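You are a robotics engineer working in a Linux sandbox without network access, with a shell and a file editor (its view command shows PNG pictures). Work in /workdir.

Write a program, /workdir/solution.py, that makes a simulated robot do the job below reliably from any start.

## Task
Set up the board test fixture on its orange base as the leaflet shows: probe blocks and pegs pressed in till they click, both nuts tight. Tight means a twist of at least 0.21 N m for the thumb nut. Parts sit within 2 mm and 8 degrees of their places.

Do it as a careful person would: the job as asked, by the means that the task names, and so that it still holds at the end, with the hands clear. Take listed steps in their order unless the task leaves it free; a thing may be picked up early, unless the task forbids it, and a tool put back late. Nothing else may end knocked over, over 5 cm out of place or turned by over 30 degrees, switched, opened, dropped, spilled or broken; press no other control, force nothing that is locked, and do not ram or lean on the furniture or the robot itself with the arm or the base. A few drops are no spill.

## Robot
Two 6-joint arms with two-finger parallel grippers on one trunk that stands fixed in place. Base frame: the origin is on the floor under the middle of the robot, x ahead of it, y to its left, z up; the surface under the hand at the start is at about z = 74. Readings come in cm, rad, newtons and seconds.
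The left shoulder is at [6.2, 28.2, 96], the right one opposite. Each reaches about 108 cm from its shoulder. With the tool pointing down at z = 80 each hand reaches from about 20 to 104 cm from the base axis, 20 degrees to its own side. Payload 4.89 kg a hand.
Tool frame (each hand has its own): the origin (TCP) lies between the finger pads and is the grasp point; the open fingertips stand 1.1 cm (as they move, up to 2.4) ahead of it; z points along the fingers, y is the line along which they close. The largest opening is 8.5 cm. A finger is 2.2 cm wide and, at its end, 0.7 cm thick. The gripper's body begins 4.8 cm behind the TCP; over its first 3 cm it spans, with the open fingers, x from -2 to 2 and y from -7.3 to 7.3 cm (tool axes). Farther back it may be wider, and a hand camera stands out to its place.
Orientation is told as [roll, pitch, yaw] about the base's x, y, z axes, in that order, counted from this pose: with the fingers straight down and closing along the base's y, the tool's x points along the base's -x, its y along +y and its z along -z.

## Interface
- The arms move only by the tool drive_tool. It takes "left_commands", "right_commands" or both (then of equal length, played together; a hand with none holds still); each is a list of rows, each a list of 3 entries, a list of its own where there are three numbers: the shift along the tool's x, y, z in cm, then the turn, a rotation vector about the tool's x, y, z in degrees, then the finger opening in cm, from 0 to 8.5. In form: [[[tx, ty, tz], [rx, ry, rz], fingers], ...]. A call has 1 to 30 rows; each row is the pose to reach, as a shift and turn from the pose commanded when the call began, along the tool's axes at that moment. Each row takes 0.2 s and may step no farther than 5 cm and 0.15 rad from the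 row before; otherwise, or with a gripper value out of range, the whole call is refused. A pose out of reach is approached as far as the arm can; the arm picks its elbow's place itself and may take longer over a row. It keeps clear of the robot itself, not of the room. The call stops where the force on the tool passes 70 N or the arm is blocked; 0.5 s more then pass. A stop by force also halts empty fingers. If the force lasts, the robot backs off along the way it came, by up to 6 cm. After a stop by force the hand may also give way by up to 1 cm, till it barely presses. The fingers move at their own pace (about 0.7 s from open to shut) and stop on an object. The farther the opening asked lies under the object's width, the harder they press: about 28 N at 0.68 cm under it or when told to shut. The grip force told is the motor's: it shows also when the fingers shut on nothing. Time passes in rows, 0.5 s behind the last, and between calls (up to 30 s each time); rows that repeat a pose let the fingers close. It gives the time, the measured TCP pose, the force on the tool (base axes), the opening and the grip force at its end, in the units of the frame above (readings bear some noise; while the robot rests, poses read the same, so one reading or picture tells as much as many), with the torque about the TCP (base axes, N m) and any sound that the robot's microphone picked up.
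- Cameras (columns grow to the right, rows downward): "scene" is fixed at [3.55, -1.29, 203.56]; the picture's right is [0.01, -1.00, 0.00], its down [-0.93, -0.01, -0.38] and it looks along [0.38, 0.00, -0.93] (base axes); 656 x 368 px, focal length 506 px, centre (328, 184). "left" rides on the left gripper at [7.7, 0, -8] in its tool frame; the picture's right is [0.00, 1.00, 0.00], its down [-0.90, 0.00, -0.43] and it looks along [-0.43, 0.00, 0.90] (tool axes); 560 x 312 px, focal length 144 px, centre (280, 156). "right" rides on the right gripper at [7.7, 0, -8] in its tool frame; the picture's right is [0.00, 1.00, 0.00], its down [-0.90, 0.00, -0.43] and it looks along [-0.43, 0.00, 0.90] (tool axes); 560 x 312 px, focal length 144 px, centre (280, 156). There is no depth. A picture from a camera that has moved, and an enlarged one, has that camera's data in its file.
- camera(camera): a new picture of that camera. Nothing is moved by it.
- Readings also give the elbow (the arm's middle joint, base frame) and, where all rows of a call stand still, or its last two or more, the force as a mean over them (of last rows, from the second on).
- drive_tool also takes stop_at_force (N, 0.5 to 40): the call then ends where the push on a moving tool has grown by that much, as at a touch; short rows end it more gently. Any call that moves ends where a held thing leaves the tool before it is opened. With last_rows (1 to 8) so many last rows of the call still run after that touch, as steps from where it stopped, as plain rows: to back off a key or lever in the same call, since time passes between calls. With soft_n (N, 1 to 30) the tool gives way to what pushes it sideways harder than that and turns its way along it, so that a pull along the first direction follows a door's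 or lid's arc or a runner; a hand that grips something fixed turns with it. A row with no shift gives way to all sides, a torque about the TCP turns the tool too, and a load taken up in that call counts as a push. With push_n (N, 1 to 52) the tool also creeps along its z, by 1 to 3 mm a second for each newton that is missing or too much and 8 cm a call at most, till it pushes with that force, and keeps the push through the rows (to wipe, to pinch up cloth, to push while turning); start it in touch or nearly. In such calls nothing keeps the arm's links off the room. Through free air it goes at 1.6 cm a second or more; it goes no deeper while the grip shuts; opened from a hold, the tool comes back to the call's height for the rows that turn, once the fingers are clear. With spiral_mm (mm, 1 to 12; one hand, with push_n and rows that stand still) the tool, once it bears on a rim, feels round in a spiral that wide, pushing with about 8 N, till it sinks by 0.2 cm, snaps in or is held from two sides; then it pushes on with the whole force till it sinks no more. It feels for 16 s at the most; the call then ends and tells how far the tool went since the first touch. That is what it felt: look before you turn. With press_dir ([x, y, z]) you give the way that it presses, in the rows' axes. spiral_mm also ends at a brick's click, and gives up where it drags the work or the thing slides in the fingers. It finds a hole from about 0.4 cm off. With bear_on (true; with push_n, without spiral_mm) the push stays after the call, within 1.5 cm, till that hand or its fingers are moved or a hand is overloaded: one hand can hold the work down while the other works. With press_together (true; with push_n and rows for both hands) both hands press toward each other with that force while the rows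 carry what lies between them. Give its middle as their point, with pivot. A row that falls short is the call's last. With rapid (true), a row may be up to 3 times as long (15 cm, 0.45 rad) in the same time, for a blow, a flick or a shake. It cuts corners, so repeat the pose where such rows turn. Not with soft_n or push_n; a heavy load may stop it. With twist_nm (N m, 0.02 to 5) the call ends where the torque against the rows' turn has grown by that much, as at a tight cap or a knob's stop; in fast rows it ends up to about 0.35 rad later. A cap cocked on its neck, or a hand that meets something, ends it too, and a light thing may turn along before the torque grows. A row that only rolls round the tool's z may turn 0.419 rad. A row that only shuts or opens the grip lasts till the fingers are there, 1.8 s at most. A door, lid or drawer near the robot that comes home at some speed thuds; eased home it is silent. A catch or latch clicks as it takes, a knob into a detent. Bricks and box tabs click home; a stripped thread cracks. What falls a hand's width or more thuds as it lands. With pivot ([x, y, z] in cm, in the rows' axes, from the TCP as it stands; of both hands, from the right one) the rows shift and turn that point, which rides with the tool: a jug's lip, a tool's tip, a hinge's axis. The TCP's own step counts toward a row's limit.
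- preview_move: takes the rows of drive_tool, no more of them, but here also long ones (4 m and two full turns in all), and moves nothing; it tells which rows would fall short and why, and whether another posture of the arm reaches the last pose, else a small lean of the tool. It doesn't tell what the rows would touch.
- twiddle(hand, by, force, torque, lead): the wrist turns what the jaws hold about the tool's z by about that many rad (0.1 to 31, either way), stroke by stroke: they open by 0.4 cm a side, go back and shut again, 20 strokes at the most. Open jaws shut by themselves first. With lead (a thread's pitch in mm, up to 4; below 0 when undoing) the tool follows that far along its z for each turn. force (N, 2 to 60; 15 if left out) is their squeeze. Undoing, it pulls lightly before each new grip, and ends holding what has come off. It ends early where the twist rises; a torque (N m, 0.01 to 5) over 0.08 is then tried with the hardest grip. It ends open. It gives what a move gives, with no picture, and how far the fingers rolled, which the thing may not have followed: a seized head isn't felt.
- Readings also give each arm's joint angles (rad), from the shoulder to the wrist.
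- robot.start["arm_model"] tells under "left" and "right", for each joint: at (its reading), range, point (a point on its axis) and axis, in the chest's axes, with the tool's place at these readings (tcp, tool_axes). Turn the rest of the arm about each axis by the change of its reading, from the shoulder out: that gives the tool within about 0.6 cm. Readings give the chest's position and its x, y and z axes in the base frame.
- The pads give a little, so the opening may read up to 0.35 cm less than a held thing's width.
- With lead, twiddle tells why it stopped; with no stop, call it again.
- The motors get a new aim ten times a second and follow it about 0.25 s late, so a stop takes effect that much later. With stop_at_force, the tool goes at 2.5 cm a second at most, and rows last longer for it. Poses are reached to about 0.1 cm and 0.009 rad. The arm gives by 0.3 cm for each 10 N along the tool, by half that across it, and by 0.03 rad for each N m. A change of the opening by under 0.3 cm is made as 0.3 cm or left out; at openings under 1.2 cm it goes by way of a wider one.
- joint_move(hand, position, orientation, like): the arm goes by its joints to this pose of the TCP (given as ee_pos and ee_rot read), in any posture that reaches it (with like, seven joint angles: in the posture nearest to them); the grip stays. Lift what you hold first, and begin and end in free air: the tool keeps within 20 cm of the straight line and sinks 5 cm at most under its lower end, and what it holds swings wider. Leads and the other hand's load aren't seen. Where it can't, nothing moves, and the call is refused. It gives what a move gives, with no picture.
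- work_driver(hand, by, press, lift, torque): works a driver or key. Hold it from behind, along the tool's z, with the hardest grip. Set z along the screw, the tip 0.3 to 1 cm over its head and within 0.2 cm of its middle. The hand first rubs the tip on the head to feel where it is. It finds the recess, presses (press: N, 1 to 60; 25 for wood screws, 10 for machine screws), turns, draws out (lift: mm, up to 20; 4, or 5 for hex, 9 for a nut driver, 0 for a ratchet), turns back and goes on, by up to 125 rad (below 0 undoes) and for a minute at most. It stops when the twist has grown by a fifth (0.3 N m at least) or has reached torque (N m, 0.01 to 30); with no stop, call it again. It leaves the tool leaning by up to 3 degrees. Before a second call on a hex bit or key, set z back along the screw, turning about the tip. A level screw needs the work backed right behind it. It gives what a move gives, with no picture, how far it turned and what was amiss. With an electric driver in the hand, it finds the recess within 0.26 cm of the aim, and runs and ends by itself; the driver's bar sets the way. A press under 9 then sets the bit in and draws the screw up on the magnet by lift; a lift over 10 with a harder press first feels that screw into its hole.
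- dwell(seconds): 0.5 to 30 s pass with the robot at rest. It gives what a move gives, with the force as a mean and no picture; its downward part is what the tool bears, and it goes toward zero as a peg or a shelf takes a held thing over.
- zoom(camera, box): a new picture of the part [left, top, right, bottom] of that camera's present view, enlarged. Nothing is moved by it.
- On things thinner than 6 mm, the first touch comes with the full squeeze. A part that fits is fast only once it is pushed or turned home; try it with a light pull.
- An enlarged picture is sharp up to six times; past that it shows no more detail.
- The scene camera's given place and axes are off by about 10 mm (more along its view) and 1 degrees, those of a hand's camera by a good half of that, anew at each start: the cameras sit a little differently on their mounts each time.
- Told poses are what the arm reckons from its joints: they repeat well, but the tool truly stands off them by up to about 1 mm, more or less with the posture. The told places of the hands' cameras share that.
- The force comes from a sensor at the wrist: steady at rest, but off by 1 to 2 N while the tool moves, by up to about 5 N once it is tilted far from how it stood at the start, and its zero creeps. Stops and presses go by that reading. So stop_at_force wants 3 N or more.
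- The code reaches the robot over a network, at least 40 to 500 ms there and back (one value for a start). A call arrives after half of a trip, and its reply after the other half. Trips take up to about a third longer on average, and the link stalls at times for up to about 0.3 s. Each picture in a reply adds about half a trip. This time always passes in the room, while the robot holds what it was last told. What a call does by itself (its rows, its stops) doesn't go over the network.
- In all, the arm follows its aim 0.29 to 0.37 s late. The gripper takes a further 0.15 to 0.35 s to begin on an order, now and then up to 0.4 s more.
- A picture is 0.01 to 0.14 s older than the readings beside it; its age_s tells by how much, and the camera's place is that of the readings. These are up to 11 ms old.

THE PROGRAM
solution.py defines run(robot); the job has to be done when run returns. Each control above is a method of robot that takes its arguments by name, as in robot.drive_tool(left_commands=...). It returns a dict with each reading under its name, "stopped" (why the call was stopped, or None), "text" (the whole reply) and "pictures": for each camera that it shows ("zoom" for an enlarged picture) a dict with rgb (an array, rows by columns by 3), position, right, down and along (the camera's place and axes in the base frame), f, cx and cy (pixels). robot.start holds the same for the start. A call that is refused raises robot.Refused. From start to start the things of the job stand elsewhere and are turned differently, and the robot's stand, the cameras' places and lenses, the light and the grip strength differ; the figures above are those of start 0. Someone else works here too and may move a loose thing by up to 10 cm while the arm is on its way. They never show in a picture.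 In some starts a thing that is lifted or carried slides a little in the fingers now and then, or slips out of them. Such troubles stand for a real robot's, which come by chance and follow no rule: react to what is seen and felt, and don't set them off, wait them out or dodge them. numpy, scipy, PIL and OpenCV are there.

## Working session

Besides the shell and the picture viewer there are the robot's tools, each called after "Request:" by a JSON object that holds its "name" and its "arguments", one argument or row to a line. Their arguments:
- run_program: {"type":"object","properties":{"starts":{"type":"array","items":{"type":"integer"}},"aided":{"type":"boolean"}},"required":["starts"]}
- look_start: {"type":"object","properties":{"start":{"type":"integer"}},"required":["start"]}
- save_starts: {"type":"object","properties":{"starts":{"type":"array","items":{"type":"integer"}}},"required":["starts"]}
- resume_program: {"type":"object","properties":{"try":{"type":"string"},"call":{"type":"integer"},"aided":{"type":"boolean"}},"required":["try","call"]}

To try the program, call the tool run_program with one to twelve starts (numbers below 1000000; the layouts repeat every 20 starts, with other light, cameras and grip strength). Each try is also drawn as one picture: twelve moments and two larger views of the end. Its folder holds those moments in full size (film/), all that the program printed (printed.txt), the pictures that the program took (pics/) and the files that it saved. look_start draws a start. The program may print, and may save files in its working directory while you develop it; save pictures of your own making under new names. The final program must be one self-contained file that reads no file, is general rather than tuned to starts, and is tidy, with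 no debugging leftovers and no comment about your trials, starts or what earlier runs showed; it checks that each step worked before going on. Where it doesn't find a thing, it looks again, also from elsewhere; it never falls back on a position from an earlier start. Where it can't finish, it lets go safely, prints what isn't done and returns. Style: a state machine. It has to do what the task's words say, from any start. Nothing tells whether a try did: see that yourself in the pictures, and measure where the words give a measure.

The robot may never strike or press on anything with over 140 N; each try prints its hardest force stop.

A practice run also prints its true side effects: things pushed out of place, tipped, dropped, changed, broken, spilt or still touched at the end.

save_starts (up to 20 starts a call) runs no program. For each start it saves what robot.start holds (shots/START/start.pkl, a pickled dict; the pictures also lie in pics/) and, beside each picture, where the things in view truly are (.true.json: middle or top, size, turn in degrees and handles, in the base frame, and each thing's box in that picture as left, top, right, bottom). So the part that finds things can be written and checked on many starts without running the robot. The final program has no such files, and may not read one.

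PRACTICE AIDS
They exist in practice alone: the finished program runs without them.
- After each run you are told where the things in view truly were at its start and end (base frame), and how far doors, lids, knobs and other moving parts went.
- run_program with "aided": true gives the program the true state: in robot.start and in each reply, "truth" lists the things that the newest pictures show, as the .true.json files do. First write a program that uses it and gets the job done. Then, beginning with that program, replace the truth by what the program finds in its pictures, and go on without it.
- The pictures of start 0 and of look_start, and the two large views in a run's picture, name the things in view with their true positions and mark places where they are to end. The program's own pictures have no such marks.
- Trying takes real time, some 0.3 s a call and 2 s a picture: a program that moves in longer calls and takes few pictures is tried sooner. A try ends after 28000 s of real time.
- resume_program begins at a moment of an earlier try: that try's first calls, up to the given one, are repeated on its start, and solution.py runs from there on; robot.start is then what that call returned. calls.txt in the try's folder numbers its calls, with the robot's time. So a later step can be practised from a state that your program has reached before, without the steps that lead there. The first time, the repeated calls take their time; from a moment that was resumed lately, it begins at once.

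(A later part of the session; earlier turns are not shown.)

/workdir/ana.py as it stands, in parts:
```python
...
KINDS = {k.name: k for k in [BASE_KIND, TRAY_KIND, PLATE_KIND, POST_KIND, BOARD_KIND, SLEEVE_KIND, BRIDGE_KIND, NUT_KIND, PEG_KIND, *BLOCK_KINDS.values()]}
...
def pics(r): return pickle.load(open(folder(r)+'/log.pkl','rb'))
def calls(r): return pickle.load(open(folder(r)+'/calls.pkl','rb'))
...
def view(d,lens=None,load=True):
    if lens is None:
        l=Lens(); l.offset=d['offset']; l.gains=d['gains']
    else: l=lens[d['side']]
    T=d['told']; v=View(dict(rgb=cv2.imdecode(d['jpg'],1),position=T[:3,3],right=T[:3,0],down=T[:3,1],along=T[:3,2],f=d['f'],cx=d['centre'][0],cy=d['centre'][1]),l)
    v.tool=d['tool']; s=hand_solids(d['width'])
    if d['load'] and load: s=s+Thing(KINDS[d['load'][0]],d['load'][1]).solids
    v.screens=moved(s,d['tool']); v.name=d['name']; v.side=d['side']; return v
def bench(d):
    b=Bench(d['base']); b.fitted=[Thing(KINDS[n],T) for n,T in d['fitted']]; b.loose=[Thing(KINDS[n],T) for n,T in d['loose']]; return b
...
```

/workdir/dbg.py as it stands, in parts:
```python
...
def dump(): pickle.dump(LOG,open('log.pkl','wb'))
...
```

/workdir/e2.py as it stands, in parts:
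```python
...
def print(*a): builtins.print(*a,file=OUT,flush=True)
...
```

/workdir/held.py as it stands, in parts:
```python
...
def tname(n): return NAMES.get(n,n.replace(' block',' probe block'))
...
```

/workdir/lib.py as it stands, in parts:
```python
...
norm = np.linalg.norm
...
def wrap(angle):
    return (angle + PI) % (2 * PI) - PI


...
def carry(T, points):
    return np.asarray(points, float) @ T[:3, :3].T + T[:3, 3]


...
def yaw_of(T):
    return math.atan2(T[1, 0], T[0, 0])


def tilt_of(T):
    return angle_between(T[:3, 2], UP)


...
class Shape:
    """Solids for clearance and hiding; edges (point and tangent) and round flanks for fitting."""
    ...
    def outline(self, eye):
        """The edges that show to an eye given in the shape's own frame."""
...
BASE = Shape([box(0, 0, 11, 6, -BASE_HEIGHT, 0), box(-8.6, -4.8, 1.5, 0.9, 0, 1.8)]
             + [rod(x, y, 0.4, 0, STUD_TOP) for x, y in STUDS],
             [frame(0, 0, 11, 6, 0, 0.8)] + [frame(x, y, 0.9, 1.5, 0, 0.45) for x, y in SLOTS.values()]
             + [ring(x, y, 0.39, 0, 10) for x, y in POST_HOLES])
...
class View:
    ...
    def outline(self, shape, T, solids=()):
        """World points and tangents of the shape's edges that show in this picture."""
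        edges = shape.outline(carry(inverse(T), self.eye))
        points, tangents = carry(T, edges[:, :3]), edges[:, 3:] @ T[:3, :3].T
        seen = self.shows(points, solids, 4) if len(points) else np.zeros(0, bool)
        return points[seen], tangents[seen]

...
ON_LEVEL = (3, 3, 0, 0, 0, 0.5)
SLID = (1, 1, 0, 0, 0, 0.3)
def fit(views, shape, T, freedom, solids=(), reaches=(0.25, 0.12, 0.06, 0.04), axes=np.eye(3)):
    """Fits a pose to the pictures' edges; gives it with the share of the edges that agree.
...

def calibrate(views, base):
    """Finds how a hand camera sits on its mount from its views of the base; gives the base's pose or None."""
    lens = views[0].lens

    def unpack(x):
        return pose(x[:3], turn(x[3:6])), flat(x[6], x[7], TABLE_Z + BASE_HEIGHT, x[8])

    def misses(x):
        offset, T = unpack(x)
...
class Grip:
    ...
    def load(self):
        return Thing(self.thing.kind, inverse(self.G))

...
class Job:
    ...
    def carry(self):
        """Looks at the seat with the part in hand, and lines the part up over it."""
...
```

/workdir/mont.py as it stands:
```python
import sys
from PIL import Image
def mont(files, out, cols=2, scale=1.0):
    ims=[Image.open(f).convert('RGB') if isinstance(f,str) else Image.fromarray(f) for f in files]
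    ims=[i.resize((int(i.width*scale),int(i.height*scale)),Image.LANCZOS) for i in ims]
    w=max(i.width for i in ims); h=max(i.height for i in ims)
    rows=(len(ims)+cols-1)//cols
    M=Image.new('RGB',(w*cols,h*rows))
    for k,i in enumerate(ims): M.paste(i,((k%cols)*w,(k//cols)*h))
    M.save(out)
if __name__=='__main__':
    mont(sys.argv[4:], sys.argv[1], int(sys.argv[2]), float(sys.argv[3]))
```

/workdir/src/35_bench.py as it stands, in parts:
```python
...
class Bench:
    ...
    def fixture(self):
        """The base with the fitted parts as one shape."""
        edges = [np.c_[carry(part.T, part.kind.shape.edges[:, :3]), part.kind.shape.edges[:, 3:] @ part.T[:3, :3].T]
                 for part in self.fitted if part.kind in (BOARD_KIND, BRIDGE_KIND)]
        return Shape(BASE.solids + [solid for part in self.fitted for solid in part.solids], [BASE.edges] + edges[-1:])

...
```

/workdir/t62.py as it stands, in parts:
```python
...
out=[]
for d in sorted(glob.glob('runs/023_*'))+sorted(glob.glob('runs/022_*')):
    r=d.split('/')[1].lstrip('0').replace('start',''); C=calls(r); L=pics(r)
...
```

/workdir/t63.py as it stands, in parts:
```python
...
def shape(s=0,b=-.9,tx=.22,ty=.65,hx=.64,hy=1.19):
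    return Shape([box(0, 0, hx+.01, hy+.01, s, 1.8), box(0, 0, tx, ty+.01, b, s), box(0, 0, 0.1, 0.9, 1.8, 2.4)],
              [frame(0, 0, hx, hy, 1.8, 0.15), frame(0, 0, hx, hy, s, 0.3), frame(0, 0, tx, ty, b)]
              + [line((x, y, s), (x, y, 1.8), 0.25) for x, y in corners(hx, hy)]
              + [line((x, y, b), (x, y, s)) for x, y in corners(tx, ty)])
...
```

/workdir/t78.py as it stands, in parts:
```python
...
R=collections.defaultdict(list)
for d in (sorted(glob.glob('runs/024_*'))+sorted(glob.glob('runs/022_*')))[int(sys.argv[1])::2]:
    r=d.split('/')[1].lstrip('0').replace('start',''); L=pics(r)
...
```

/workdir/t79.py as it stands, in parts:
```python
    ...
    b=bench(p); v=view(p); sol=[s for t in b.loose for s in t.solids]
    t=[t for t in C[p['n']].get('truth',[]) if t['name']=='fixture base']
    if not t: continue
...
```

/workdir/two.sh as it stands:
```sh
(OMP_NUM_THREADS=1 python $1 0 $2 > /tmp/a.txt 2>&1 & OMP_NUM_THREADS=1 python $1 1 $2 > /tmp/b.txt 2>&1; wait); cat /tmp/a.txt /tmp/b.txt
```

```bash
cd /workdir; cat > t80.py <<'E'
from ana import *
R=collections.defaultdict(list)
for d in (sorted(glob.glob('runs/024_*'))+sorted(glob.glob('runs/022_*')))[int(sys.argv[1])::2]:
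    r=d.split('/')[1].lstrip('0').replace('start',''); L=pics(r); C={c['n']:c for c in calls(r)}; ref={}
    for side in ('left','right'):
        last=[p for p in L if p['side']==side][-1]; E=[]
        b0=next(q['base'] for q in L if q['base'] is not None)
        for p in [p for p in L if p['side']==side and p['name']=='calibrate'][-6:]:
            t=[t for t in C[p['n']].get('truth',[]) if t['name']=='fixture base']
            T,s=fit([view(dict(p,offset=last['offset'],gains=last['gains']))],BASE,b0,ON_LEVEL,reaches=(.4,.25,.12,.06))
            if t: E.append(np.r_[T[:2,3]-t[0]['centre'][:2],yaw_of(T)])
        ref[side]=np.median(E,0)
    for p in L:
        if p['name']!='carry': continue
        t=[t for t in C[p['n']].get('truth',[]) if t['name']=='fixture base']
        if not t: continue
        b=bench(p); v=view(p); sol=[s for t in b.loose for s in t.solids]; sh=b.fixture()
        T,s=fit([v],sh,b.base,ON_LEVEL,sol,reaches=(.4,.25,.12,.06))
        own=Shape(sh.solids,[BASE.edges])
        T2,s2=fit([v],own,T,SLID,sol,reaches=(.2,.12,.06))
        for name,X,ss in (('joint',T,s),('own',T2,s2)):
            R[p['step'].split()[-1],name].append(np.r_[X[:2,3]-t[0]['centre'][:2]-ref[v.side][:2],np.degrees(wrap(yaw_of(X)-ref[v.side][2])),ss,len(v.outline(own,X,sol)[0])])
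pickle.dump(dict(R),open(f'/tmp/r{sys.argv[1]}.pkl','wb'))
E
bash two.sh t80.py; python - <<'E'
import pickle,numpy as np
np.set_printoptions(precision=3,suppress=True)
A,B=[pickle.load(open(f'/tmp/r{k}.pkl','rb')) for k in (0,1)]
for k in A:
    v=np.array(A[k]+B[k]); print(k,len(v),'mean',v.mean(0)[:3],'sd',v.std(0)[:3],'max',np.abs(v).max(0)[:3],'min share,n',v.min(0)[3:])
E
```

```text
('block', 'joint') 92 mean [ 0.    -0.001 -0.023] sd [0.022 0.022 0.064] max [0.062 0.052 0.273] min share,n [  0.843 166.   ]
('block', 'own') 92 mean [ 0.    -0.001 -0.023] sd [0.022 0.022 0.064] max [0.062 0.052 0.275] min share,n [  0.843 166.   ]
('post', 'joint') 92 mean [-0.     0.004 -0.018] sd [0.023 0.021 0.052] max [0.06  0.056 0.131] min share,n [  0.819 131.   ]
('post', 'own') 92 mean [-0.     0.004 -0.017] sd [0.023 0.021 0.052] max [0.062 0.056 0.132] min share,n [  0.819 131.   ]
('board', 'joint') 23 mean [-0.    -0.011  0.03 ] sd [0.033 0.027 0.119] max [0.089 0.059 0.385] min share,n [  0.675 108.   ]
('board', 'own') 23 mean [ 0.001 -0.011  0.027] sd [0.034 0.027 0.127] max [0.089 0.059 0.486] min share,n [  0.748 108.   ]
('sleeve', 'joint') 44 mean [ 0.009 -0.001 -0.035] sd [0.046 0.058 0.146] max [0.116 0.143 0.395] min share,n [ 0.846 62.   ]
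('sleeve', 'own') 44 mean [ 0.016  0.006 -0.034] sd [0.029 0.026 0.071] max [0.097 0.054 0.254] min share,n [ 0.697 62.   ]
('bridge', 'joint') 22 mean [ 0.017 -0.003 -0.014] sd [0.043 0.05  0.157] max [0.102 0.117 0.394] min share,n [ 0.798 50.   ]
('bridge', 'own') 22 mean [ 0.003 -0.004  0.   ] sd [0.029 0.03  0.087] max [0.065 0.068 0.15 ] min share,n [ 0.743 50.   ]
('nut', 'joint') 42 mean [-0.028  0.007  0.003] sd [0.036 0.037 0.179] max [0.102 0.092 0.471] min share,n [ 0.646 45.   ]
('nut', 'own') 42 mean [-0.01   0.013  0.022] sd [0.022 0.029 0.149] max [0.054 0.069 0.526] min share,n [ 0.844 45.   ]
('peg', 'joint') 81 mean [ 0.004 -0.006 -0.088] sd [0.049 0.036 0.201] max [0.126 0.125 0.573] min share,n [ 0.593 45.   ]
('peg', 'own') 81 mean [ 0.009 -0.    -0.005] sd [0.044 0.033 0.233] max [0.118 0.111 0.733] min share,n [ 0.583 45.   ]
```

```bash
cd /workdir; cat > t81.py <<'E'
import re,glob,sys,collections
R=collections.defaultdict(list)
for d in sorted(sum((glob.glob(f'runs/{r}_*') for r in sys.argv[1:]),[])):
    txt=open(d+'/log.txt').read()
    for m in re.finditer(r'== seat \[(.*?) \d+\].*?\n(.*?)(?=^==)',txt,re.S|re.M):
        k=m.group(1).split()[-1]; n=m.group(2).count('spiral_mm'); R[k].append(n)
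        if k in('bridge','board') and n: print(d,k,re.findall(r'first touch: (\[.*?\])',m.group(2)))
for k,v in R.items(): print(k,sorted(collections.Counter(v).items()))
E
python t81.py 020 021 022 023 024
```

```text
runs/020_start11 bridge ['[0.01, 0.28, -0.23]']
runs/020_start2 bridge ['[0.12, 0.05, -1.8]', '[-0.01, -0.05, -0.99]']
runs/020_start3 bridge ['[0.09, 0.12, -2.81]']
runs/020_start4 bridge ['[-0.04, 0.11, -1.0]']
runs/020_start9 bridge ['[-0.13, -0.08, -0.99]']Traceback (most recent call last):
  File "/workdir/t81.py", line 4, in <module>
    txt=open(d+'/log.txt').read()
        ~~~~^^^^^^^^^^^^^^
FileNotFoundError: [Errno 2] No such file or directory: 'runs/021_start0/log.txt'
```

```bash
cd /workdir; python t81.py 020 022 023 024; grep -A14 "== seat \[bridge" runs/020_start11/log.txt runs/020_start4/log.txt | cut -c1-250 | sed 's/runs.*log.txt//'
```

```text
runs/020_start11 bridge ['[0.01, 0.28, -0.23]']
runs/020_start2 bridge ['[0.12, 0.05, -1.8]', '[-0.01, -0.05, -0.99]']
runs/020_start3 bridge ['[0.09, 0.12, -2.81]']
runs/020_start4 bridge ['[-0.04, 0.11, -1.0]']
runs/020_start9 bridge ['[-0.13, -0.08, -0.99]']
runs/022_start21 bridge ['[-0.16, -0.07, -1.46]', '[-0.07, 0.03, -0.52]']
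runs/022_start22 bridge ['[-0.03, -0.08, -0.7]']
runs/022_start25 board ['[-0.02, 0.12, -0.03]']
runs/022_start25 bridge ['[-0.08, -0.13, -1.0]']
runs/022_start27 bridge ['[-0.22, -0.02, -0.05]']
runs/022_start28 bridge ['[0.05, -0.07, -1.0]']
runs/022_start29 bridge ['[0.02, -0.14, -1.0]']
runs/022_start30 bridge ['[-0.1, -0.1, -0.55]']
runs/022_start32 bridge ['[-0.04, 0.13, -1.0]']
runs/022_start33 bridge ['[-0.05, 0.07, -1.77]']
runs/022_start36 bridge ['[-0.03, -0.09, -1.0]']
runs/022_start38 bridge ['[0.06, 0.09, -0.53]']
runs/023_start40 board ['[0.02, 0.13, -0.02]', '[-0.08, -0.13, 0.0]', '[-0.03, 0.01, 0.12]', '[-0.44, -0.07, -0.11]']
runs/023_start40 board ['[0.11, 0.1, 0.12]']
runs/023_start40 board ['[0.03, 0.05, -0.01]', '[0.07, 0.05, 0.0]', '[-0.54, 0.03, -0.01]', '[0.05, -0.46, 0.1]']
runs/023_start40 board ['[-0.04, -0.04, -0.11]', '[0.01, -0.07, 0.01]']
runs/023_start40 board ['[0.01, -0.03, -0.01]']
runs/023_start40 board ['[-0.03, -0.02, 0.01]']
runs/023_start40 board ['[0.07, 0.06, 0.02]']
runs/023_start40 board ['[-0.04, -0.02, -0.01]']
runs/023_start43 bridge ['[-0.12, 0.14, -1.0]']
runs/023_start55 bridge ['[-0.19, 0.03, -1.01]']
runs/024_start61 bridge ['[-0.1, 0.01, -0.52]']
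runs/024_start63 board ['[-0.08, 0.02, -0.01]']
runs/024_start63 bridge ['[0.12, 0.02, -1.82]', '[0.02, -0.09, -0.53]']
runs/024_start66 bridge ['[-0.12, -0.02, -0.53]']
runs/024_start67 bridge ['[-0.1, -0.14, -1.0]']
runs/024_start71 bridge ['[-0.01, 0.1, -0.58]', '[-0.14, -0.01, -1.0]']
runs/024_start72 bridge ['[-0.09, 0.09, -0.55]']
runs/024_start74 bridge ['[0.02, 0.0, -0.53]']
runs/024_start75 bridge ['[0.14, 0.06, -0.47]', '[-0.01, 0.17, -0.1]', '[-0.01, 0.02, 0.01]']
runs/024_start77 bridge ['[-0.08, 0.02, -0.53]']
block [(0, 16), (1, 148), (2, 6)]
post [(0, 134), (1, 13), (4, 2)]
board [(0, 30), (1, 7), (2, 1), (4, 2)]
sleeve [(0, 24), (1, 35), (2, 2)]
bridge [(0, 3), (1, 22), (2, 4), (3, 1)]
nut [(0, 48), (1, 12)]
peg [(0, 127), (1, 18), (2, 1)]
:== seat [bridge 11] t=435 cpu=27 call=288
-      #289 drive_tool 1  t=436 l p=[53.65  7.95 87.92] F=[-0.1  0.  -2.2] Mz=-0.01 w=5.20 g=29 
-      #290 drive_tool 20 {'stop_at_force': 7} t=440 l p=[53.66  7.95 85.09] F=[ 0.  -0.8 -1.6] Mz=-0.01 w=5.20 g=29 stopped in row 18 (left hand): force; 
-      #291 drive_tool 2 {'push_n': 8, 'spiral_mm': 4} t=453 l p=[53.7   8.24 84.37] F=[-1.6  0.4 -0.8] Mz=0.36 w=5.24 g=29 the left tool went since the first touch: [0.01, 0.28, -0.23]|stopped in row 2 (left hand): it sank an
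-      #292 drive_tool 1  t=454 l p=[53.7   8.24 84.37] F=[-2.1  1.  -2.4] Mz=0.33 w=5.24 g=29 
-      #293 drive_tool 1  t=455 l p=[53.78  8.24 84.32] F=[-0.2 -0.2  0.7] Mz=-0.01 w=6.16 g=0 
-      #294 drive_tool 3  t=456 l p=[53.72  8.24 87.99] F=[-0.1  0.1 -0.2] Mz=-0.01 w=6.16 g=0 
-== check [bridge 11] t=456 cpu=27 call=294
-      #295 pic 75 left
-    misfit: 0.043312295013952916 bridge [53.68  8.01 83.39] yaw -90.4 tilt 0.0 score 0.88
-== choose [nut 12] t=456 cpu=27 call=295
-    plan: True left nut at [66.48 -0.92 74.7 ] tilt 0 w 2.8 open 4.0 cost 0.10 final True [53.66 17.17 85.4 ]
-== locate [nut 12] t=456 cpu=28 call=295
-      #296 drive_tool 8  t=459 l p=[73.26 -4.2  86.95] F=[ 0.1 -0.1  0.7] Mz=0.01 w=6.16 g=0 
-      #297 pic 76 left
--
:== seat [bridge 11] t=458 cpu=29 call=284
-      #285 drive_tool 1  t=459 r p=[68.85 -2.04 87.89] F=[-0.1  0.  -2.7] Mz=0.00 w=5.20 g=23 
-      #286 drive_tool 20 {'stop_at_force': 7} t=462 r p=[68.81 -2.04 87.28] F=[ 0.2  0.2 -3.4] Mz=0.02 w=5.20 g=23 stopped in row 9 (right hand): force; 
-      #287 drive_tool 2 {'push_n': 8, 'spiral_mm': 4} t=469 r p=[68.75 -1.91 84.54] F=[ 0.5  0.3 -2.4] Mz=0.01 w=5.20 g=23 the right tool went since the first touch: [-0.04, 0.11, -1.0]|stopped in row 2 (right hand): it sank a
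-      #288 drive_tool 1 {'stop_at_force': 7} t=470 r p=[68.77 -1.91 84.54] F=[ 0.2  0.5 -0.7] Mz=0.02 w=5.20 g=23 
-      #289 drive_tool 1  t=471 r p=[68.77 -1.91 84.55] F=[ 0.3  0.4 -2.3] Mz=0.02 w=5.20 g=23 
-      #290 drive_tool 1  t=472 r p=[68.77 -1.91 84.56] F=[0.2 0.5 0. ] Mz=0.02 w=6.16 g=0 
-      #291 drive_tool 3  t=473 r p=[68.78 -1.91 88.13] F=[ 0.4  0.2 -0.4] Mz=0.00 w=6.16 g=0 
-== check [bridge 11] t=473 cpu=29 call=291
-      #292 pic 75 right
-    misfit: 0.12256200831745978 bridge [68.82 -1.94 83.36] yaw -90.0 tilt 0.0 score 0.91
-== choose [nut 12] t=473 cpu=29 call=292
-    plan: True right nut at [ 53.12 -15.22  74.7 ] tilt 0 w 2.8 open 4.0 cost 0.12 final True [68.82  7.14 85.4 ]
-== locate [nut 12] t=473 cpu=29 call=292
-      #293 drive_tool 5  t=476 r p=[ 59.85 -12.25  86.99] F=[0.3 0.  0.1] Mz=0.03 w=6.16 g=0 
```

```bash
cd /workdir; cat held.py; cat > t82.py <<'E'
from ana import *
from held import tname
for d in sorted(glob.glob('runs/024_*'))+sorted(glob.glob('runs/022_*'))+sorted(glob.glob('runs/023_*')):
    r=d.split('/')[1].lstrip('0').replace('start',''); C={c['n']:c for c in calls(r)}; out=[]
    for p in pics(r):
        if p['name']!='carry' or not p['load']: continue
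        k=KINDS[p['load'][0]]; T=p['tool']@p['load'][1]; mid=carry(T,k.shape.middle)
        t=[t for t in C[p['n']].get('truth',[]) if t['name']==tname(k.name) and norm(t['centre']-mid)<3]
        if t:
            e=(t[0]['centre']-mid)@p['tool'][:3,:3]; dt=t[0]['tilt']-np.degrees(tilt_of(T))
            if norm(e)>.3 or abs(dt)>2.5: out.append(f"{p['n']}:{k.name.split()[-1]}{e.round(2)}t{dt:.0f}")
    print(r,' '.join(out))
E
python t82.py
```

```text
from ana import *
NAMES={'post':'support post','board':'main board','bridge':'pressure bridge','sleeve':'spacer sleeve','peg':'pressure peg','nut':'thumb nut'}
def tname(n): return NAMES.get(n,n.replace(' block',' probe block'))
def rows(r):
    C=calls(r); out=[]
    for c in C:
        if c['load'] and c['side']+'_ee_pos' in c and c['state'] in ('pick','carry','seat'):
            T=read_pose(c,c['side']); th=Thing(KINDS[c['load'][0]],T@c['load'][1])
            tt=[t for t in c.get('truth',[]) if t['name']==tname(c['load'][0])]
            if not tt: continue
            t=min(tt,key=lambda t:norm(t['centre']-th.middle))
            e=t['centre']-th.middle
            if norm(e)>3: continue
            out.append((c['n'],c['state'],c['load'][0],e@T[:3,:3],t['tilt'],np.degrees(tilt_of(th.T)),t['yaw'],np.degrees(yaw_of(th.T))))
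    return out
if __name__=='__main__':
    last=None
    for n,st,name,e,tilt,mt,yaw,my in rows(sys.argv[1]):
        if last is None or last[0]!=name or st=='pick' or norm(e-last[1])>0.13 or abs(tilt-last[2])>1:
            print(n,st,name,e,'tilt',tilt,f'{mt:.0f}','yaw',yaw,f'{my:.1f}'); last=(name,e,tilt)
24_60 355:peg[-0.03 -0.08  0.03]t4
24_61 
24_63 229:board[-0.11  0.02  0.43]t1 514:peg[-0.07 -0.    0.23]t4
24_64 262:sleeve[-0.04 -0.07 -0.04]t90 359:peg[0.09 0.08 0.03]t3
24_66 
24_67 
24_71 
24_72 419:peg[0.07 0.08 0.12]t3
24_74 
24_75 
24_77 
24_79 
22_21 140:post[-0.16 -0.11  0.24]t-0
22_22 359:peg[-0.25 -0.06  0.06]t3
22_25 215:board[-0.18  0.09  0.48]t2 360:peg[-0.05 -0.01 -0.01]t4 392:peg[0.02 0.08 0.09]t3
22_27 59:block[ 0.07 -0.03  0.36]t-0
22_28 365:peg[ 0.25  0.03 -0.02]t3
22_29 
22_30 
22_32 490:peg[ 0.03 -0.05  0.13]t5
22_33 158:post[-0.06 -0.03  0.18]t3 253:sleeve[-0.2  -0.12 -0.21]t90 381:peg[ 0.05 -0.08  0.02]t4
22_36 
22_38 
22_39 
23_40 341:board[-0.02  0.13  0.06]t3
23_41 241:post[-0.12  0.14  0.22]t4
23_43 761:peg[-0.38 -0.04  0.01]t3
23_44 
23_45 
23_46 
23_49 
23_51 
23_54 
23_55 696:peg[-0.08 -0.12  0.04]t4
23_57 
23_59 
```

```bash
cd /workdir && ls && wc -l src/*.py && cat src/35_bench.py
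```

```text
ana.py
build.py
cal004.pkl
crop.py
data
data.py
dbg.py
dev.py
drops.sh
e1.py
e2.py
e70.py
e71.py
e72.py
e73.py
e74.py
e75.py
e76.py
e80.py
e81.py
e82.py
edit.py
explib.py
held.py
hook_drop.py
lib.py
log.txt
meas.py
mont.py
p41.sh
p60.py
p61.py
pics
runs
sh.py
shots
show.py
solution.py
src
src_bak6
src_bak7
start0
story.sh
summ.sh
t1.py
t10.py
t11.py
t12.py
t13.py
t14.py
t15.py
t16.py
t17.py
t18.py
t19.py
t2.py
t20.py
t21.py
t22.py
t23.py
t24.py
t25.py
t26.py
t27.py
t3.py
t30.py
t31.py
t4.py
t40.py
t41.py
t42.py
t43.py
t44.py
t45.py
t46.py
t5.py
t50.py
t51.py
t52.py
t53.py
t54.py
t55.py
t56.py
t57.py
t58.py
t6.py
t60.py
t61.py
t62.py
t63.py
t64.py
t65.py
t66.py
t67.py
t68.py
t69.py
t7.py
t70.py
t71.py
t72.py
t73.py
t74.py
t75.py
t76.py
t77.py
t78.py
t79.py
t8.py
t80.py
t81.py
t82.py
t9.py
two.sh
v
x1.py
x10.py
x2.py
x3.py
x4.py
x5.py
x6.py
x7.py
x8.py
x9.py
   178 src/00_head.py
   205 src/10_parts.py
   213 src/20_vision.py
   257 src/30_find.py
   292 src/35_bench.py
   226 src/40_arm.py
   201 src/45_plan.py
   501 src/50_job.py
  2073 total

# ---------------------------------------------------------------- what lies on the bench

TABLE = Solid(pose((60, 0, TABLE_Z - 5)), (200, 200, 5))
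SUPERSTRUCTURE = box(0, 0, 10.6, 2.6, 0, 7.7)  # the room that the finished fixture takes over its base
LEAFLET_LEAN = rad(28)
TALL_CLUTTER, LOW_CLUTTER = 24.0, 2.1
LIKELY, THERE, PRESENT, SURE = 0.28, 0.36, 0.4, 0.52
OVERLAP = 0.45  # how far a fitted pose may reach into its neighbour
TILT_DOUBT = 0.87  # what a score is worth at a tilt that no level support explains
TILTS = [turn_z(yaw) @ turn((0, tilt, 0)) @ turn_z(spin) for tilt in angles(181, 30)
         for yaw in np.linspace(0, 2 * PI, round(11 * math.sin(tilt)) + 1, endpoint=False) for spin in angles(180, 45)]


class Thing:
    """One thing of a kind at a pose."""

    def __init__(self, kind, T, score=1.0):
        self.kind, self.T, self.score = kind, T, score

    @property
    def solids(self):
        return moved(self.kind.shape.solids, self.T)

    @property
    def middle(self):
        return carry(self.T, self.kind.shape.middle)

    @property
    def bottom(self):
        return lowest(np.eye(4), self.balls())

    def span(self, margin):
        """Points that a picture of the thing has to hold."""
        points = carry(self.T, self.kind.shape.corners)
        return np.vstack([points + margin * step for step in np.vstack([np.eye(3), -np.eye(3)])[[0, 1, 3, 4]]])

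    def top(self, margin):
        """The corners of the top of its first solid, with a margin."""
        solid = self.solids[0]
        return carry(solid.T, [(x, y, solid.half[2]) for x, y in corners(*(solid.half[:2] + margin))])

    def balls(self, count=None):
        """The thing's first so many solids as balls that fill them."""
        balls = []
        for solid in self.solids[:count]:
            radius = max(solid.half.min(), 0.2)
            spans = [np.linspace(-room, room, 1 + math.ceil(room / max(radius, 0.8)))
                     for room in np.maximum(solid.half - radius, 0)]
            balls += [np.r_[carry(solid.T, point), radius] for point in itertools.product(*spans)]
        return np.array(balls)


def best_of(things):
    return max(things, key=lambda thing: thing.score)


def count_sure(things):
    """At how many places these things are sure."""
    middles = [thing.middle for thing in things if thing.score > SURE]
    return sum(all(norm(middle - other) > 1.3 for other in middles[:k]) for k, middle in enumerate(middles))


def slab(points, height):
    """The upright box over some places on the bench."""
    (x, y), size, angle = cv2.minAreaRect(points.astype(np.float32))
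    if np.prod(np.ptp(points, axis=0)) < 1.2 * np.prod(size):
        (x, y), size, angle = (points.min(0) + points.max(0)) / 2, np.ptp(points, axis=0), 0
    return Solid(flat(x, y, TABLE_Z + height / 2, rad(angle)), (size[0] / 2, size[1] / 2, height / 2))


def leaning_sheet(points):
    """The leaflet, from the places that it covers: it leans away from the straight near edge of them."""
    near = np.array([(points[points[:, 1] == y, 0].min(), y) for y in np.unique(points[:, 1])[::3]])
    lines = [(a, unit(b - a)) for a, b in zip(near, near[len(near) // 4:])]
    offs = [np.abs((near - a) @ (-d[1], d[0])) for a, d in lines]
    foot = near[max(offs, key=lambda off: (off < 0.5).sum()) < 0.5]
    along = unit(np.r_[np.polyfit(foot[:, 1], foot[:, 0], 1)[0], 1, 0])
    up = np.cross(along, UP) * math.sin(LEAFLET_LEAN) + UP * math.cos(LEAFLET_LEAN)
    T = pose((*(foot[0] + foot[-1]) / 2, TABLE_Z), np.c_[np.cross(along, up), along, up])
    return box(2, 0, 2.3, max(22.0, norm(foot[-1] - foot[0]) / 2 + 1), 0, 32).moved(T)


class Bench:
    """The fixture with what is fitted to it, the loose things, and all else that is in the way."""

    def __init__(self, base):
        self.base, self.fitted, self.loose = base, [], []
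        self.tall, self.low, self.rests, self.free_spots, self.refuted = [], [], [], [], []
        self.chart = Chart(base[:3, 3] - (36, 48, 0), base[:3, 3] + (32, 58, 0))

    def fixture(self):
        """The base with the fitted parts as one shape."""
        edges = [np.c_[carry(part.T, part.kind.shape.edges[:, :3]), part.kind.shape.edges[:, 3:] @ part.T[:3, :3].T]
                 for part in self.fitted if part.kind in (BOARD_KIND, BRIDGE_KIND)]
        return Shape(BASE.solids + [solid for part in self.fitted for solid in part.solids], [BASE.edges] + edges[-1:])

    def solids(self, but=None):
        return moved(self.fixture().solids, self.base) + [solid for thing in self.loose if thing is not but
                                                          for solid in thing.solids]

    def obstacles(self, but=None, bold=False):
        """All that is in the way of taking a thing; low clutter can't be as high as marked where that thing lies."""
        low = [solid for solid in self.low + self.rests if not (bold or but and clearance(but.balls(1), [solid]) < -0.1)]
        return self.solids(but) + self.tall + low

    def all_of(self, kind):
        return [thing for thing in self.loose if thing.kind is kind]

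    def sockets(self, kind):
        """The tray's places in which parts of a kind stand."""
        rows = [(0, 0.12)] if kind is POST_KIND else [(-TRAY_PITCH, 0.03)] if kind.shape is BLOCK else []
        return [tray.T @ flat(x, y, z, PI / 2) for tray in self.all_of(TRAY_KIND) for x in TRAY_ROWS for y, z in rows]

    def supports(self):
        """The things with level tops on which a part can lie."""
        return ([TABLE, BASE.solids[0].moved(self.base)]
                + [part.solids[0].moved(self.base) for part in self.fitted if part.kind in (BOARD_KIND, BRIDGE_KIND)]
                + [thing.solids[0] for thing in self.loose if thing.kind in (TRAY_KIND, PLATE_KIND, BRIDGE_KIND)])

    def rate(self, views, kind, T, freedom, solids, shape=None):
        """A thing near this pose, fitted to the pictures and scored by its edges and colours."""
        shape = shape or kind.shape
        middle = carry(T, shape.middle)
        views = best_views(views, middle, 4)
        solids = [solid for solid in solids if norm(solid.T[:3, 3] - middle) < solid.reach + shape.solids[0].reach + 9]
        T, share = fit(views, shape, T, freedom, solids, reaches=(0.3, 0.2, 0.1))
        ways = [T, T @ HALF_TURN] if kind in (BASE_KIND, BOARD_KIND, PLATE_KIND) else [T]
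        colours = [colour_match(views, kind, way, solids) for way in ways]
        score = math.sqrt(share * edge_match(views, shape, T, solids)) * max(colours)
        if kind is POST_KIND and tilt_of(T) > rad(35):
            score *= np.interp(contrast(views, kind, T), (0.1, 0.45), (0.6, 1.2))
        return Thing(kind, ways[int(np.argmax(colours))], float(score))

    def tumbled(self, views, kind, middle, solids):
        """A thing with about this middle, at the tilt that suits the pictures best."""
        found = [self.rate(views, kind, pose(middle - R @ kind.shape.middle, R), ANY_WAY, solids)
                 for R in TILTS[::4 if kind.is_round else 1]]
        found = [self.rate(views, kind, one.T, ANY_WAY, solids) for one in sorted(found, key=lambda one: -one.score)[:8]]
        for thing in found:
            thing.score *= TILT_DOUBT if clearance(thing.balls(), solids + [TABLE]) > -0.3 else 0.0
        return best_of(found)

    def strays(self, views, kind, known):
        """Small parts, at rest or at any tilt, at the odd spots where none is sure yet."""
        solids, found = self.solids(), []
        for support in self.supports():
            top = support.corners()[:, 2].max()
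            spots = self.chart.part(support.corners(), 2).spots(views, top + 0.9, solids, kind.marks[0][0])
            spots = [spot for spot in spots if support.distance(spot) < 1.5
                     and all(solid.distance(spot) > 0 for solid in solids) and not self.under_clutter(spot)
                     and not any(thing.score > SURE and norm((thing.middle - spot)[:2]) < 1.5 for thing in known)]
            for spot in spots[:8]:
                places = [flat(*spot[:2], top, yaw) @ centred(kind, rest) for rest, yaws in kind.rests for yaw in yaws[::2]]
                found.append((best_of(self.rate(views, kind, T, ON_LEVEL, solids) for T in places), spot))
        found.sort(key=lambda one: -one[0].score)
        return [thing for thing, _ in found] + [self.tumbled(views, kind, spot, solids) for _, spot in found[:3]]

    def candidates(self, views, kind, count):
        """Things of a kind in the tray's sockets and, while too few are sure, on the supports and at odd spots."""
        solids, supports = self.solids(), self.supports() if kind.is_small else [TABLE]
        found = self.weighed(self.rate(views, kind, T, (0.1, 0.1, 0, 0, 0, 0.02), solids) for T in self.sockets(kind))
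        if count_sure(found) < count:
            found += self.weighed(self.rate(views, kind, T, ON_LEVEL, solids)
                                  for (rest, yaws), support in itertools.product(kind.rests, supports)
                                  for T in sweep(self.chart, views, kind, rest, yaws, support, solids,
                                                 count + 5 + 8 * (support is TABLE)))
        if kind.is_small and count_sure(found) < count:
            found += self.weighed(self.strays(views, kind, found))
        if kind is BOARD_KIND:
            found += self.weighed(self.rate(views, kind, T, ANY_WAY, solids) for T in board_guesses(views))
        return found

    def weighed(self, things):
        """The things that have room where they seem to be, with less of a score where they have been refuted."""
        solids, kept = self.solids(), []
        for thing in things:
            middle = thing.middle
            thing.score *= 0.7 ** sum(thing.kind is kind and norm(place - middle) < 1.0 for kind, place in self.refuted)
            covered = self.under_clutter(middle) and (thing.kind.is_small or thing.score < SURE)
            doubtful = self.low + self.rests if thing.score < THERE else []
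            if thing.score > LIKELY and not covered and clearance(thing.balls(1), solids + doubtful) > -OVERLAP:
                kept.append(thing)
        return kept

    def under_clutter(self, point):
        return any(solid.hides(point[None], point + 50 * UP)[0] for solid in self.tall)

    def accept(self, candidates, counts):
        """Takes the best candidates that don't overlap each other."""
        for thing in sorted(candidates, key=lambda one: -one.score):
            if len(self.all_of(thing.kind)) < counts[thing.kind] and clearance(thing.balls(1), self.solids()) > -OVERLAP:
                self.loose.append(thing)

    def follow_base(self, views, radius=0.0):
        """Fits the base anew near its known pose; tells whether it was there."""
        shape, solids = self.fixture(), [solid for thing in self.loose for solid in thing.solids]
        T = snap(views[0], shape, self.base, radius, solids) if radius else self.base
        T, share = fit(views, shape, T, ON_LEVEL, solids, reaches=(0.4, 0.25, 0.12, 0.06))
        if share > 0.5:
            self.base = T
        return share > 0.5

    def follow_fixture(self, views, radius):
        """As follow_base, and fits the bridge as well, since it has some play on its studs."""
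        if not self.follow_base(views, radius):
            return False
        for part in self.fitted:
            if part.kind is BRIDGE_KIND:
                above = [solid for other in self.fitted if other.T[2, 3] > part.T[2, 3] for solid in other.solids]
                T, share = fit(views, BRIDGE, self.base @ part.T, (0.3, 0.3, 0, 0, 0, 0.02),
                               moved(above + BASE.solids, self.base))
                part.T = inverse(self.base) @ T if share > 0.5 else part.T
        return True

    def refit(self, thing, views):
        """Fits a loose thing anew from close by; tells whether it is still there."""
        kind, solids = thing.kind, self.solids(thing)
        starts = [thing.T] + [thing.T @ flip for flip in kind.flips]
        starts += [snap(views[-1], kind.shape, T, 0.8, solids) for T in starts]
        at_rest = kind is not BOARD_KIND and kind.rests_as(thing.T)
        found = [(self.rate(views, kind, T, SLID, solids), SLID) for T in starts]
        if len(views) > 1 or kind is BOARD_KIND:
            found += [(self.rate(views, kind, T, ANY_WAY, solids), ANY_WAY) for T in starts]
        if len(views) > 1 and kind.is_small and all(one.score < SURE for one, _ in found):
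            found.append((self.tumbled(views, kind, thing.middle, solids), ANY_WAY))
        best, freedom = max(found, key=lambda one: one[0].score * (one[0].bottom > TABLE_Z - 0.3)
                            * (1.2 if one[1] is SLID and at_rest else 1.0))
        if best.score < THERE or norm(best.middle - thing.middle) > 1.5:
            return False
        T = fit(views, kind.shape, best.T, freedom, solids, reaches=(0.08, 0.05))[0]
        if kind.is_round and T[:3, 2] @ thing.T[:3, 2] > 0:
            T[:3, :3] = turn_onto(thing.T[:3, 2], T[:3, 2]) @ thing.T[:3, :3]
        thing.T, thing.score = T, best.score
        return True

    def misfit(self, thing, views):
        """Fits a part that should be in its place, and gives how far off it is; None if it isn't there."""
        place, solids = thing.T, self.solids()
        kind, heights = (SEATED_PEG_KIND, 6) if thing.kind is PEG_KIND else (thing.kind, 3)
        found = [self.rate(views, kind, shifted(place, 0.45 * k * UP), (0.1, 0.1, 0.5, 0, 0, 0.05), solids)
                 for k in range(heights)]
        best = best_of(found)
        thing.score = best.score
        if best.score < PRESENT or (kind is BOARD_KIND and best.T[:3, 0] @ place[:3, 0] < 0):
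            return None
        thing.T = best.T
        return gap(best.T, place)

    def lift(self, thing):
        """Notes that a thing has been taken up; the rest that a large one lay on stays behind."""
        self.loose.remove(thing)
        if thing.kind in (BOARD_KIND, BRIDGE_KIND) and thing.T[2, 3] > TABLE_Z + 1.5 and gap(thing.T, self.base) > 9:
            self.rests.append(box(0, 0, 7.4, 2.7, 0, LOW_CLUTTER).moved(flat(*thing.T[:2, 3], TABLE_Z, yaw_of(thing.T))))

    def take_stock(self, views, counts):
        """Finds the fixture and the loose things anew; counts tells how many of each kind are still loose."""
        self.loose = []
        if not self.follow_base(best_views(views, self.base[:3, 3], 4)):
            found = [self.rate(views, BASE_KIND, T, ON_LEVEL, [], self.fixture())
                     for T in sweep(self.chart, views, BASE_KIND, *BASE_KIND.rests[0], TABLE, [], 5)]
            self.base = best_of(found).T if found else self.base
        large = [TRAY_KIND, BRIDGE_KIND, PLATE_KIND, BOARD_KIND]
        counts = {TRAY_KIND: 1, PLATE_KIND: 1, **counts}
        for kind in large:
            if counts.get(kind):
                self.accept(self.candidates(views, kind, 1), counts)
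        self.map_clutter(views)
        self.accept([thing for kind, count in counts.items() if count and kind not in large
                     for thing in self.candidates(views, kind, count)], counts)
        self.map_clutter(views)

    def map_clutter(self, views):
        """Marks large things that aren't parts as obstacles, and notes where the bench is bare."""
        chart, solids = self.chart, self.solids()
        colours, seen = chart.mosaic(views, TABLE_Z, solids)
        known = np.any([chart.covers(solid.corners()) for solid in solids], 0)
        other = seen & (cv2.dilate(known.astype(np.uint8), np.ones((5, 5))) == 0)
        value, whole = colours.max(2), np.ones((9, 9))
        white = other & ((value > 1.6) | ((value > 1.15) & (colours[..., 0] > colours[..., 2])))
        white = cv2.morphologyEx(cv2.medianBlur(white.astype(np.uint8), 3), cv2.MORPH_CLOSE, whole)
        self.tall = [leaning_sheet(points) if np.ptp(points[:, 1]) > 30 else slab(points, TALL_CLUTTER)
                     for points in chart.patches(white, 30) if points[:, 0].mean() > self.base[0, 3]]
        nearby = cv2.medianBlur(np.clip(np.where(other, value, 1.0) * 100, 0, 255).astype(np.uint8), 151) / 100
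        tint = colours / np.maximum(colours.mean(2, keepdims=True), 0.01)
        dark = other & (value < 0.75 * nearby) & (np.ptp(tint, axis=2) < 0.12)
        self.low = [slab(points, LOW_CLUTTER)
                    for points in chart.patches(cv2.morphologyEx(dark.astype(np.uint8), cv2.MORPH_OPEN, whole), 8)
                    if np.ptp(points, axis=0).max() < 20 and min(cv2.minAreaRect(points.astype(np.float32))[1]) > 1.9]
        bare = other & (np.abs(value / np.maximum(nearby, 0.1) - 1) < 0.2) & (norm(tint - (0.97, 1.01, 1.02), axis=2) < 0.06)
        room = cv2.distanceTransform(np.pad(cv2.medianBlur(bare.astype(np.uint8), 3), 1), cv2.DIST_L2, 3)[1:-1, 1:-1]
        self.free_spots = chart.xy[::14, ::14][room[::14, ::14] * chart.pitch > 4.0]
```

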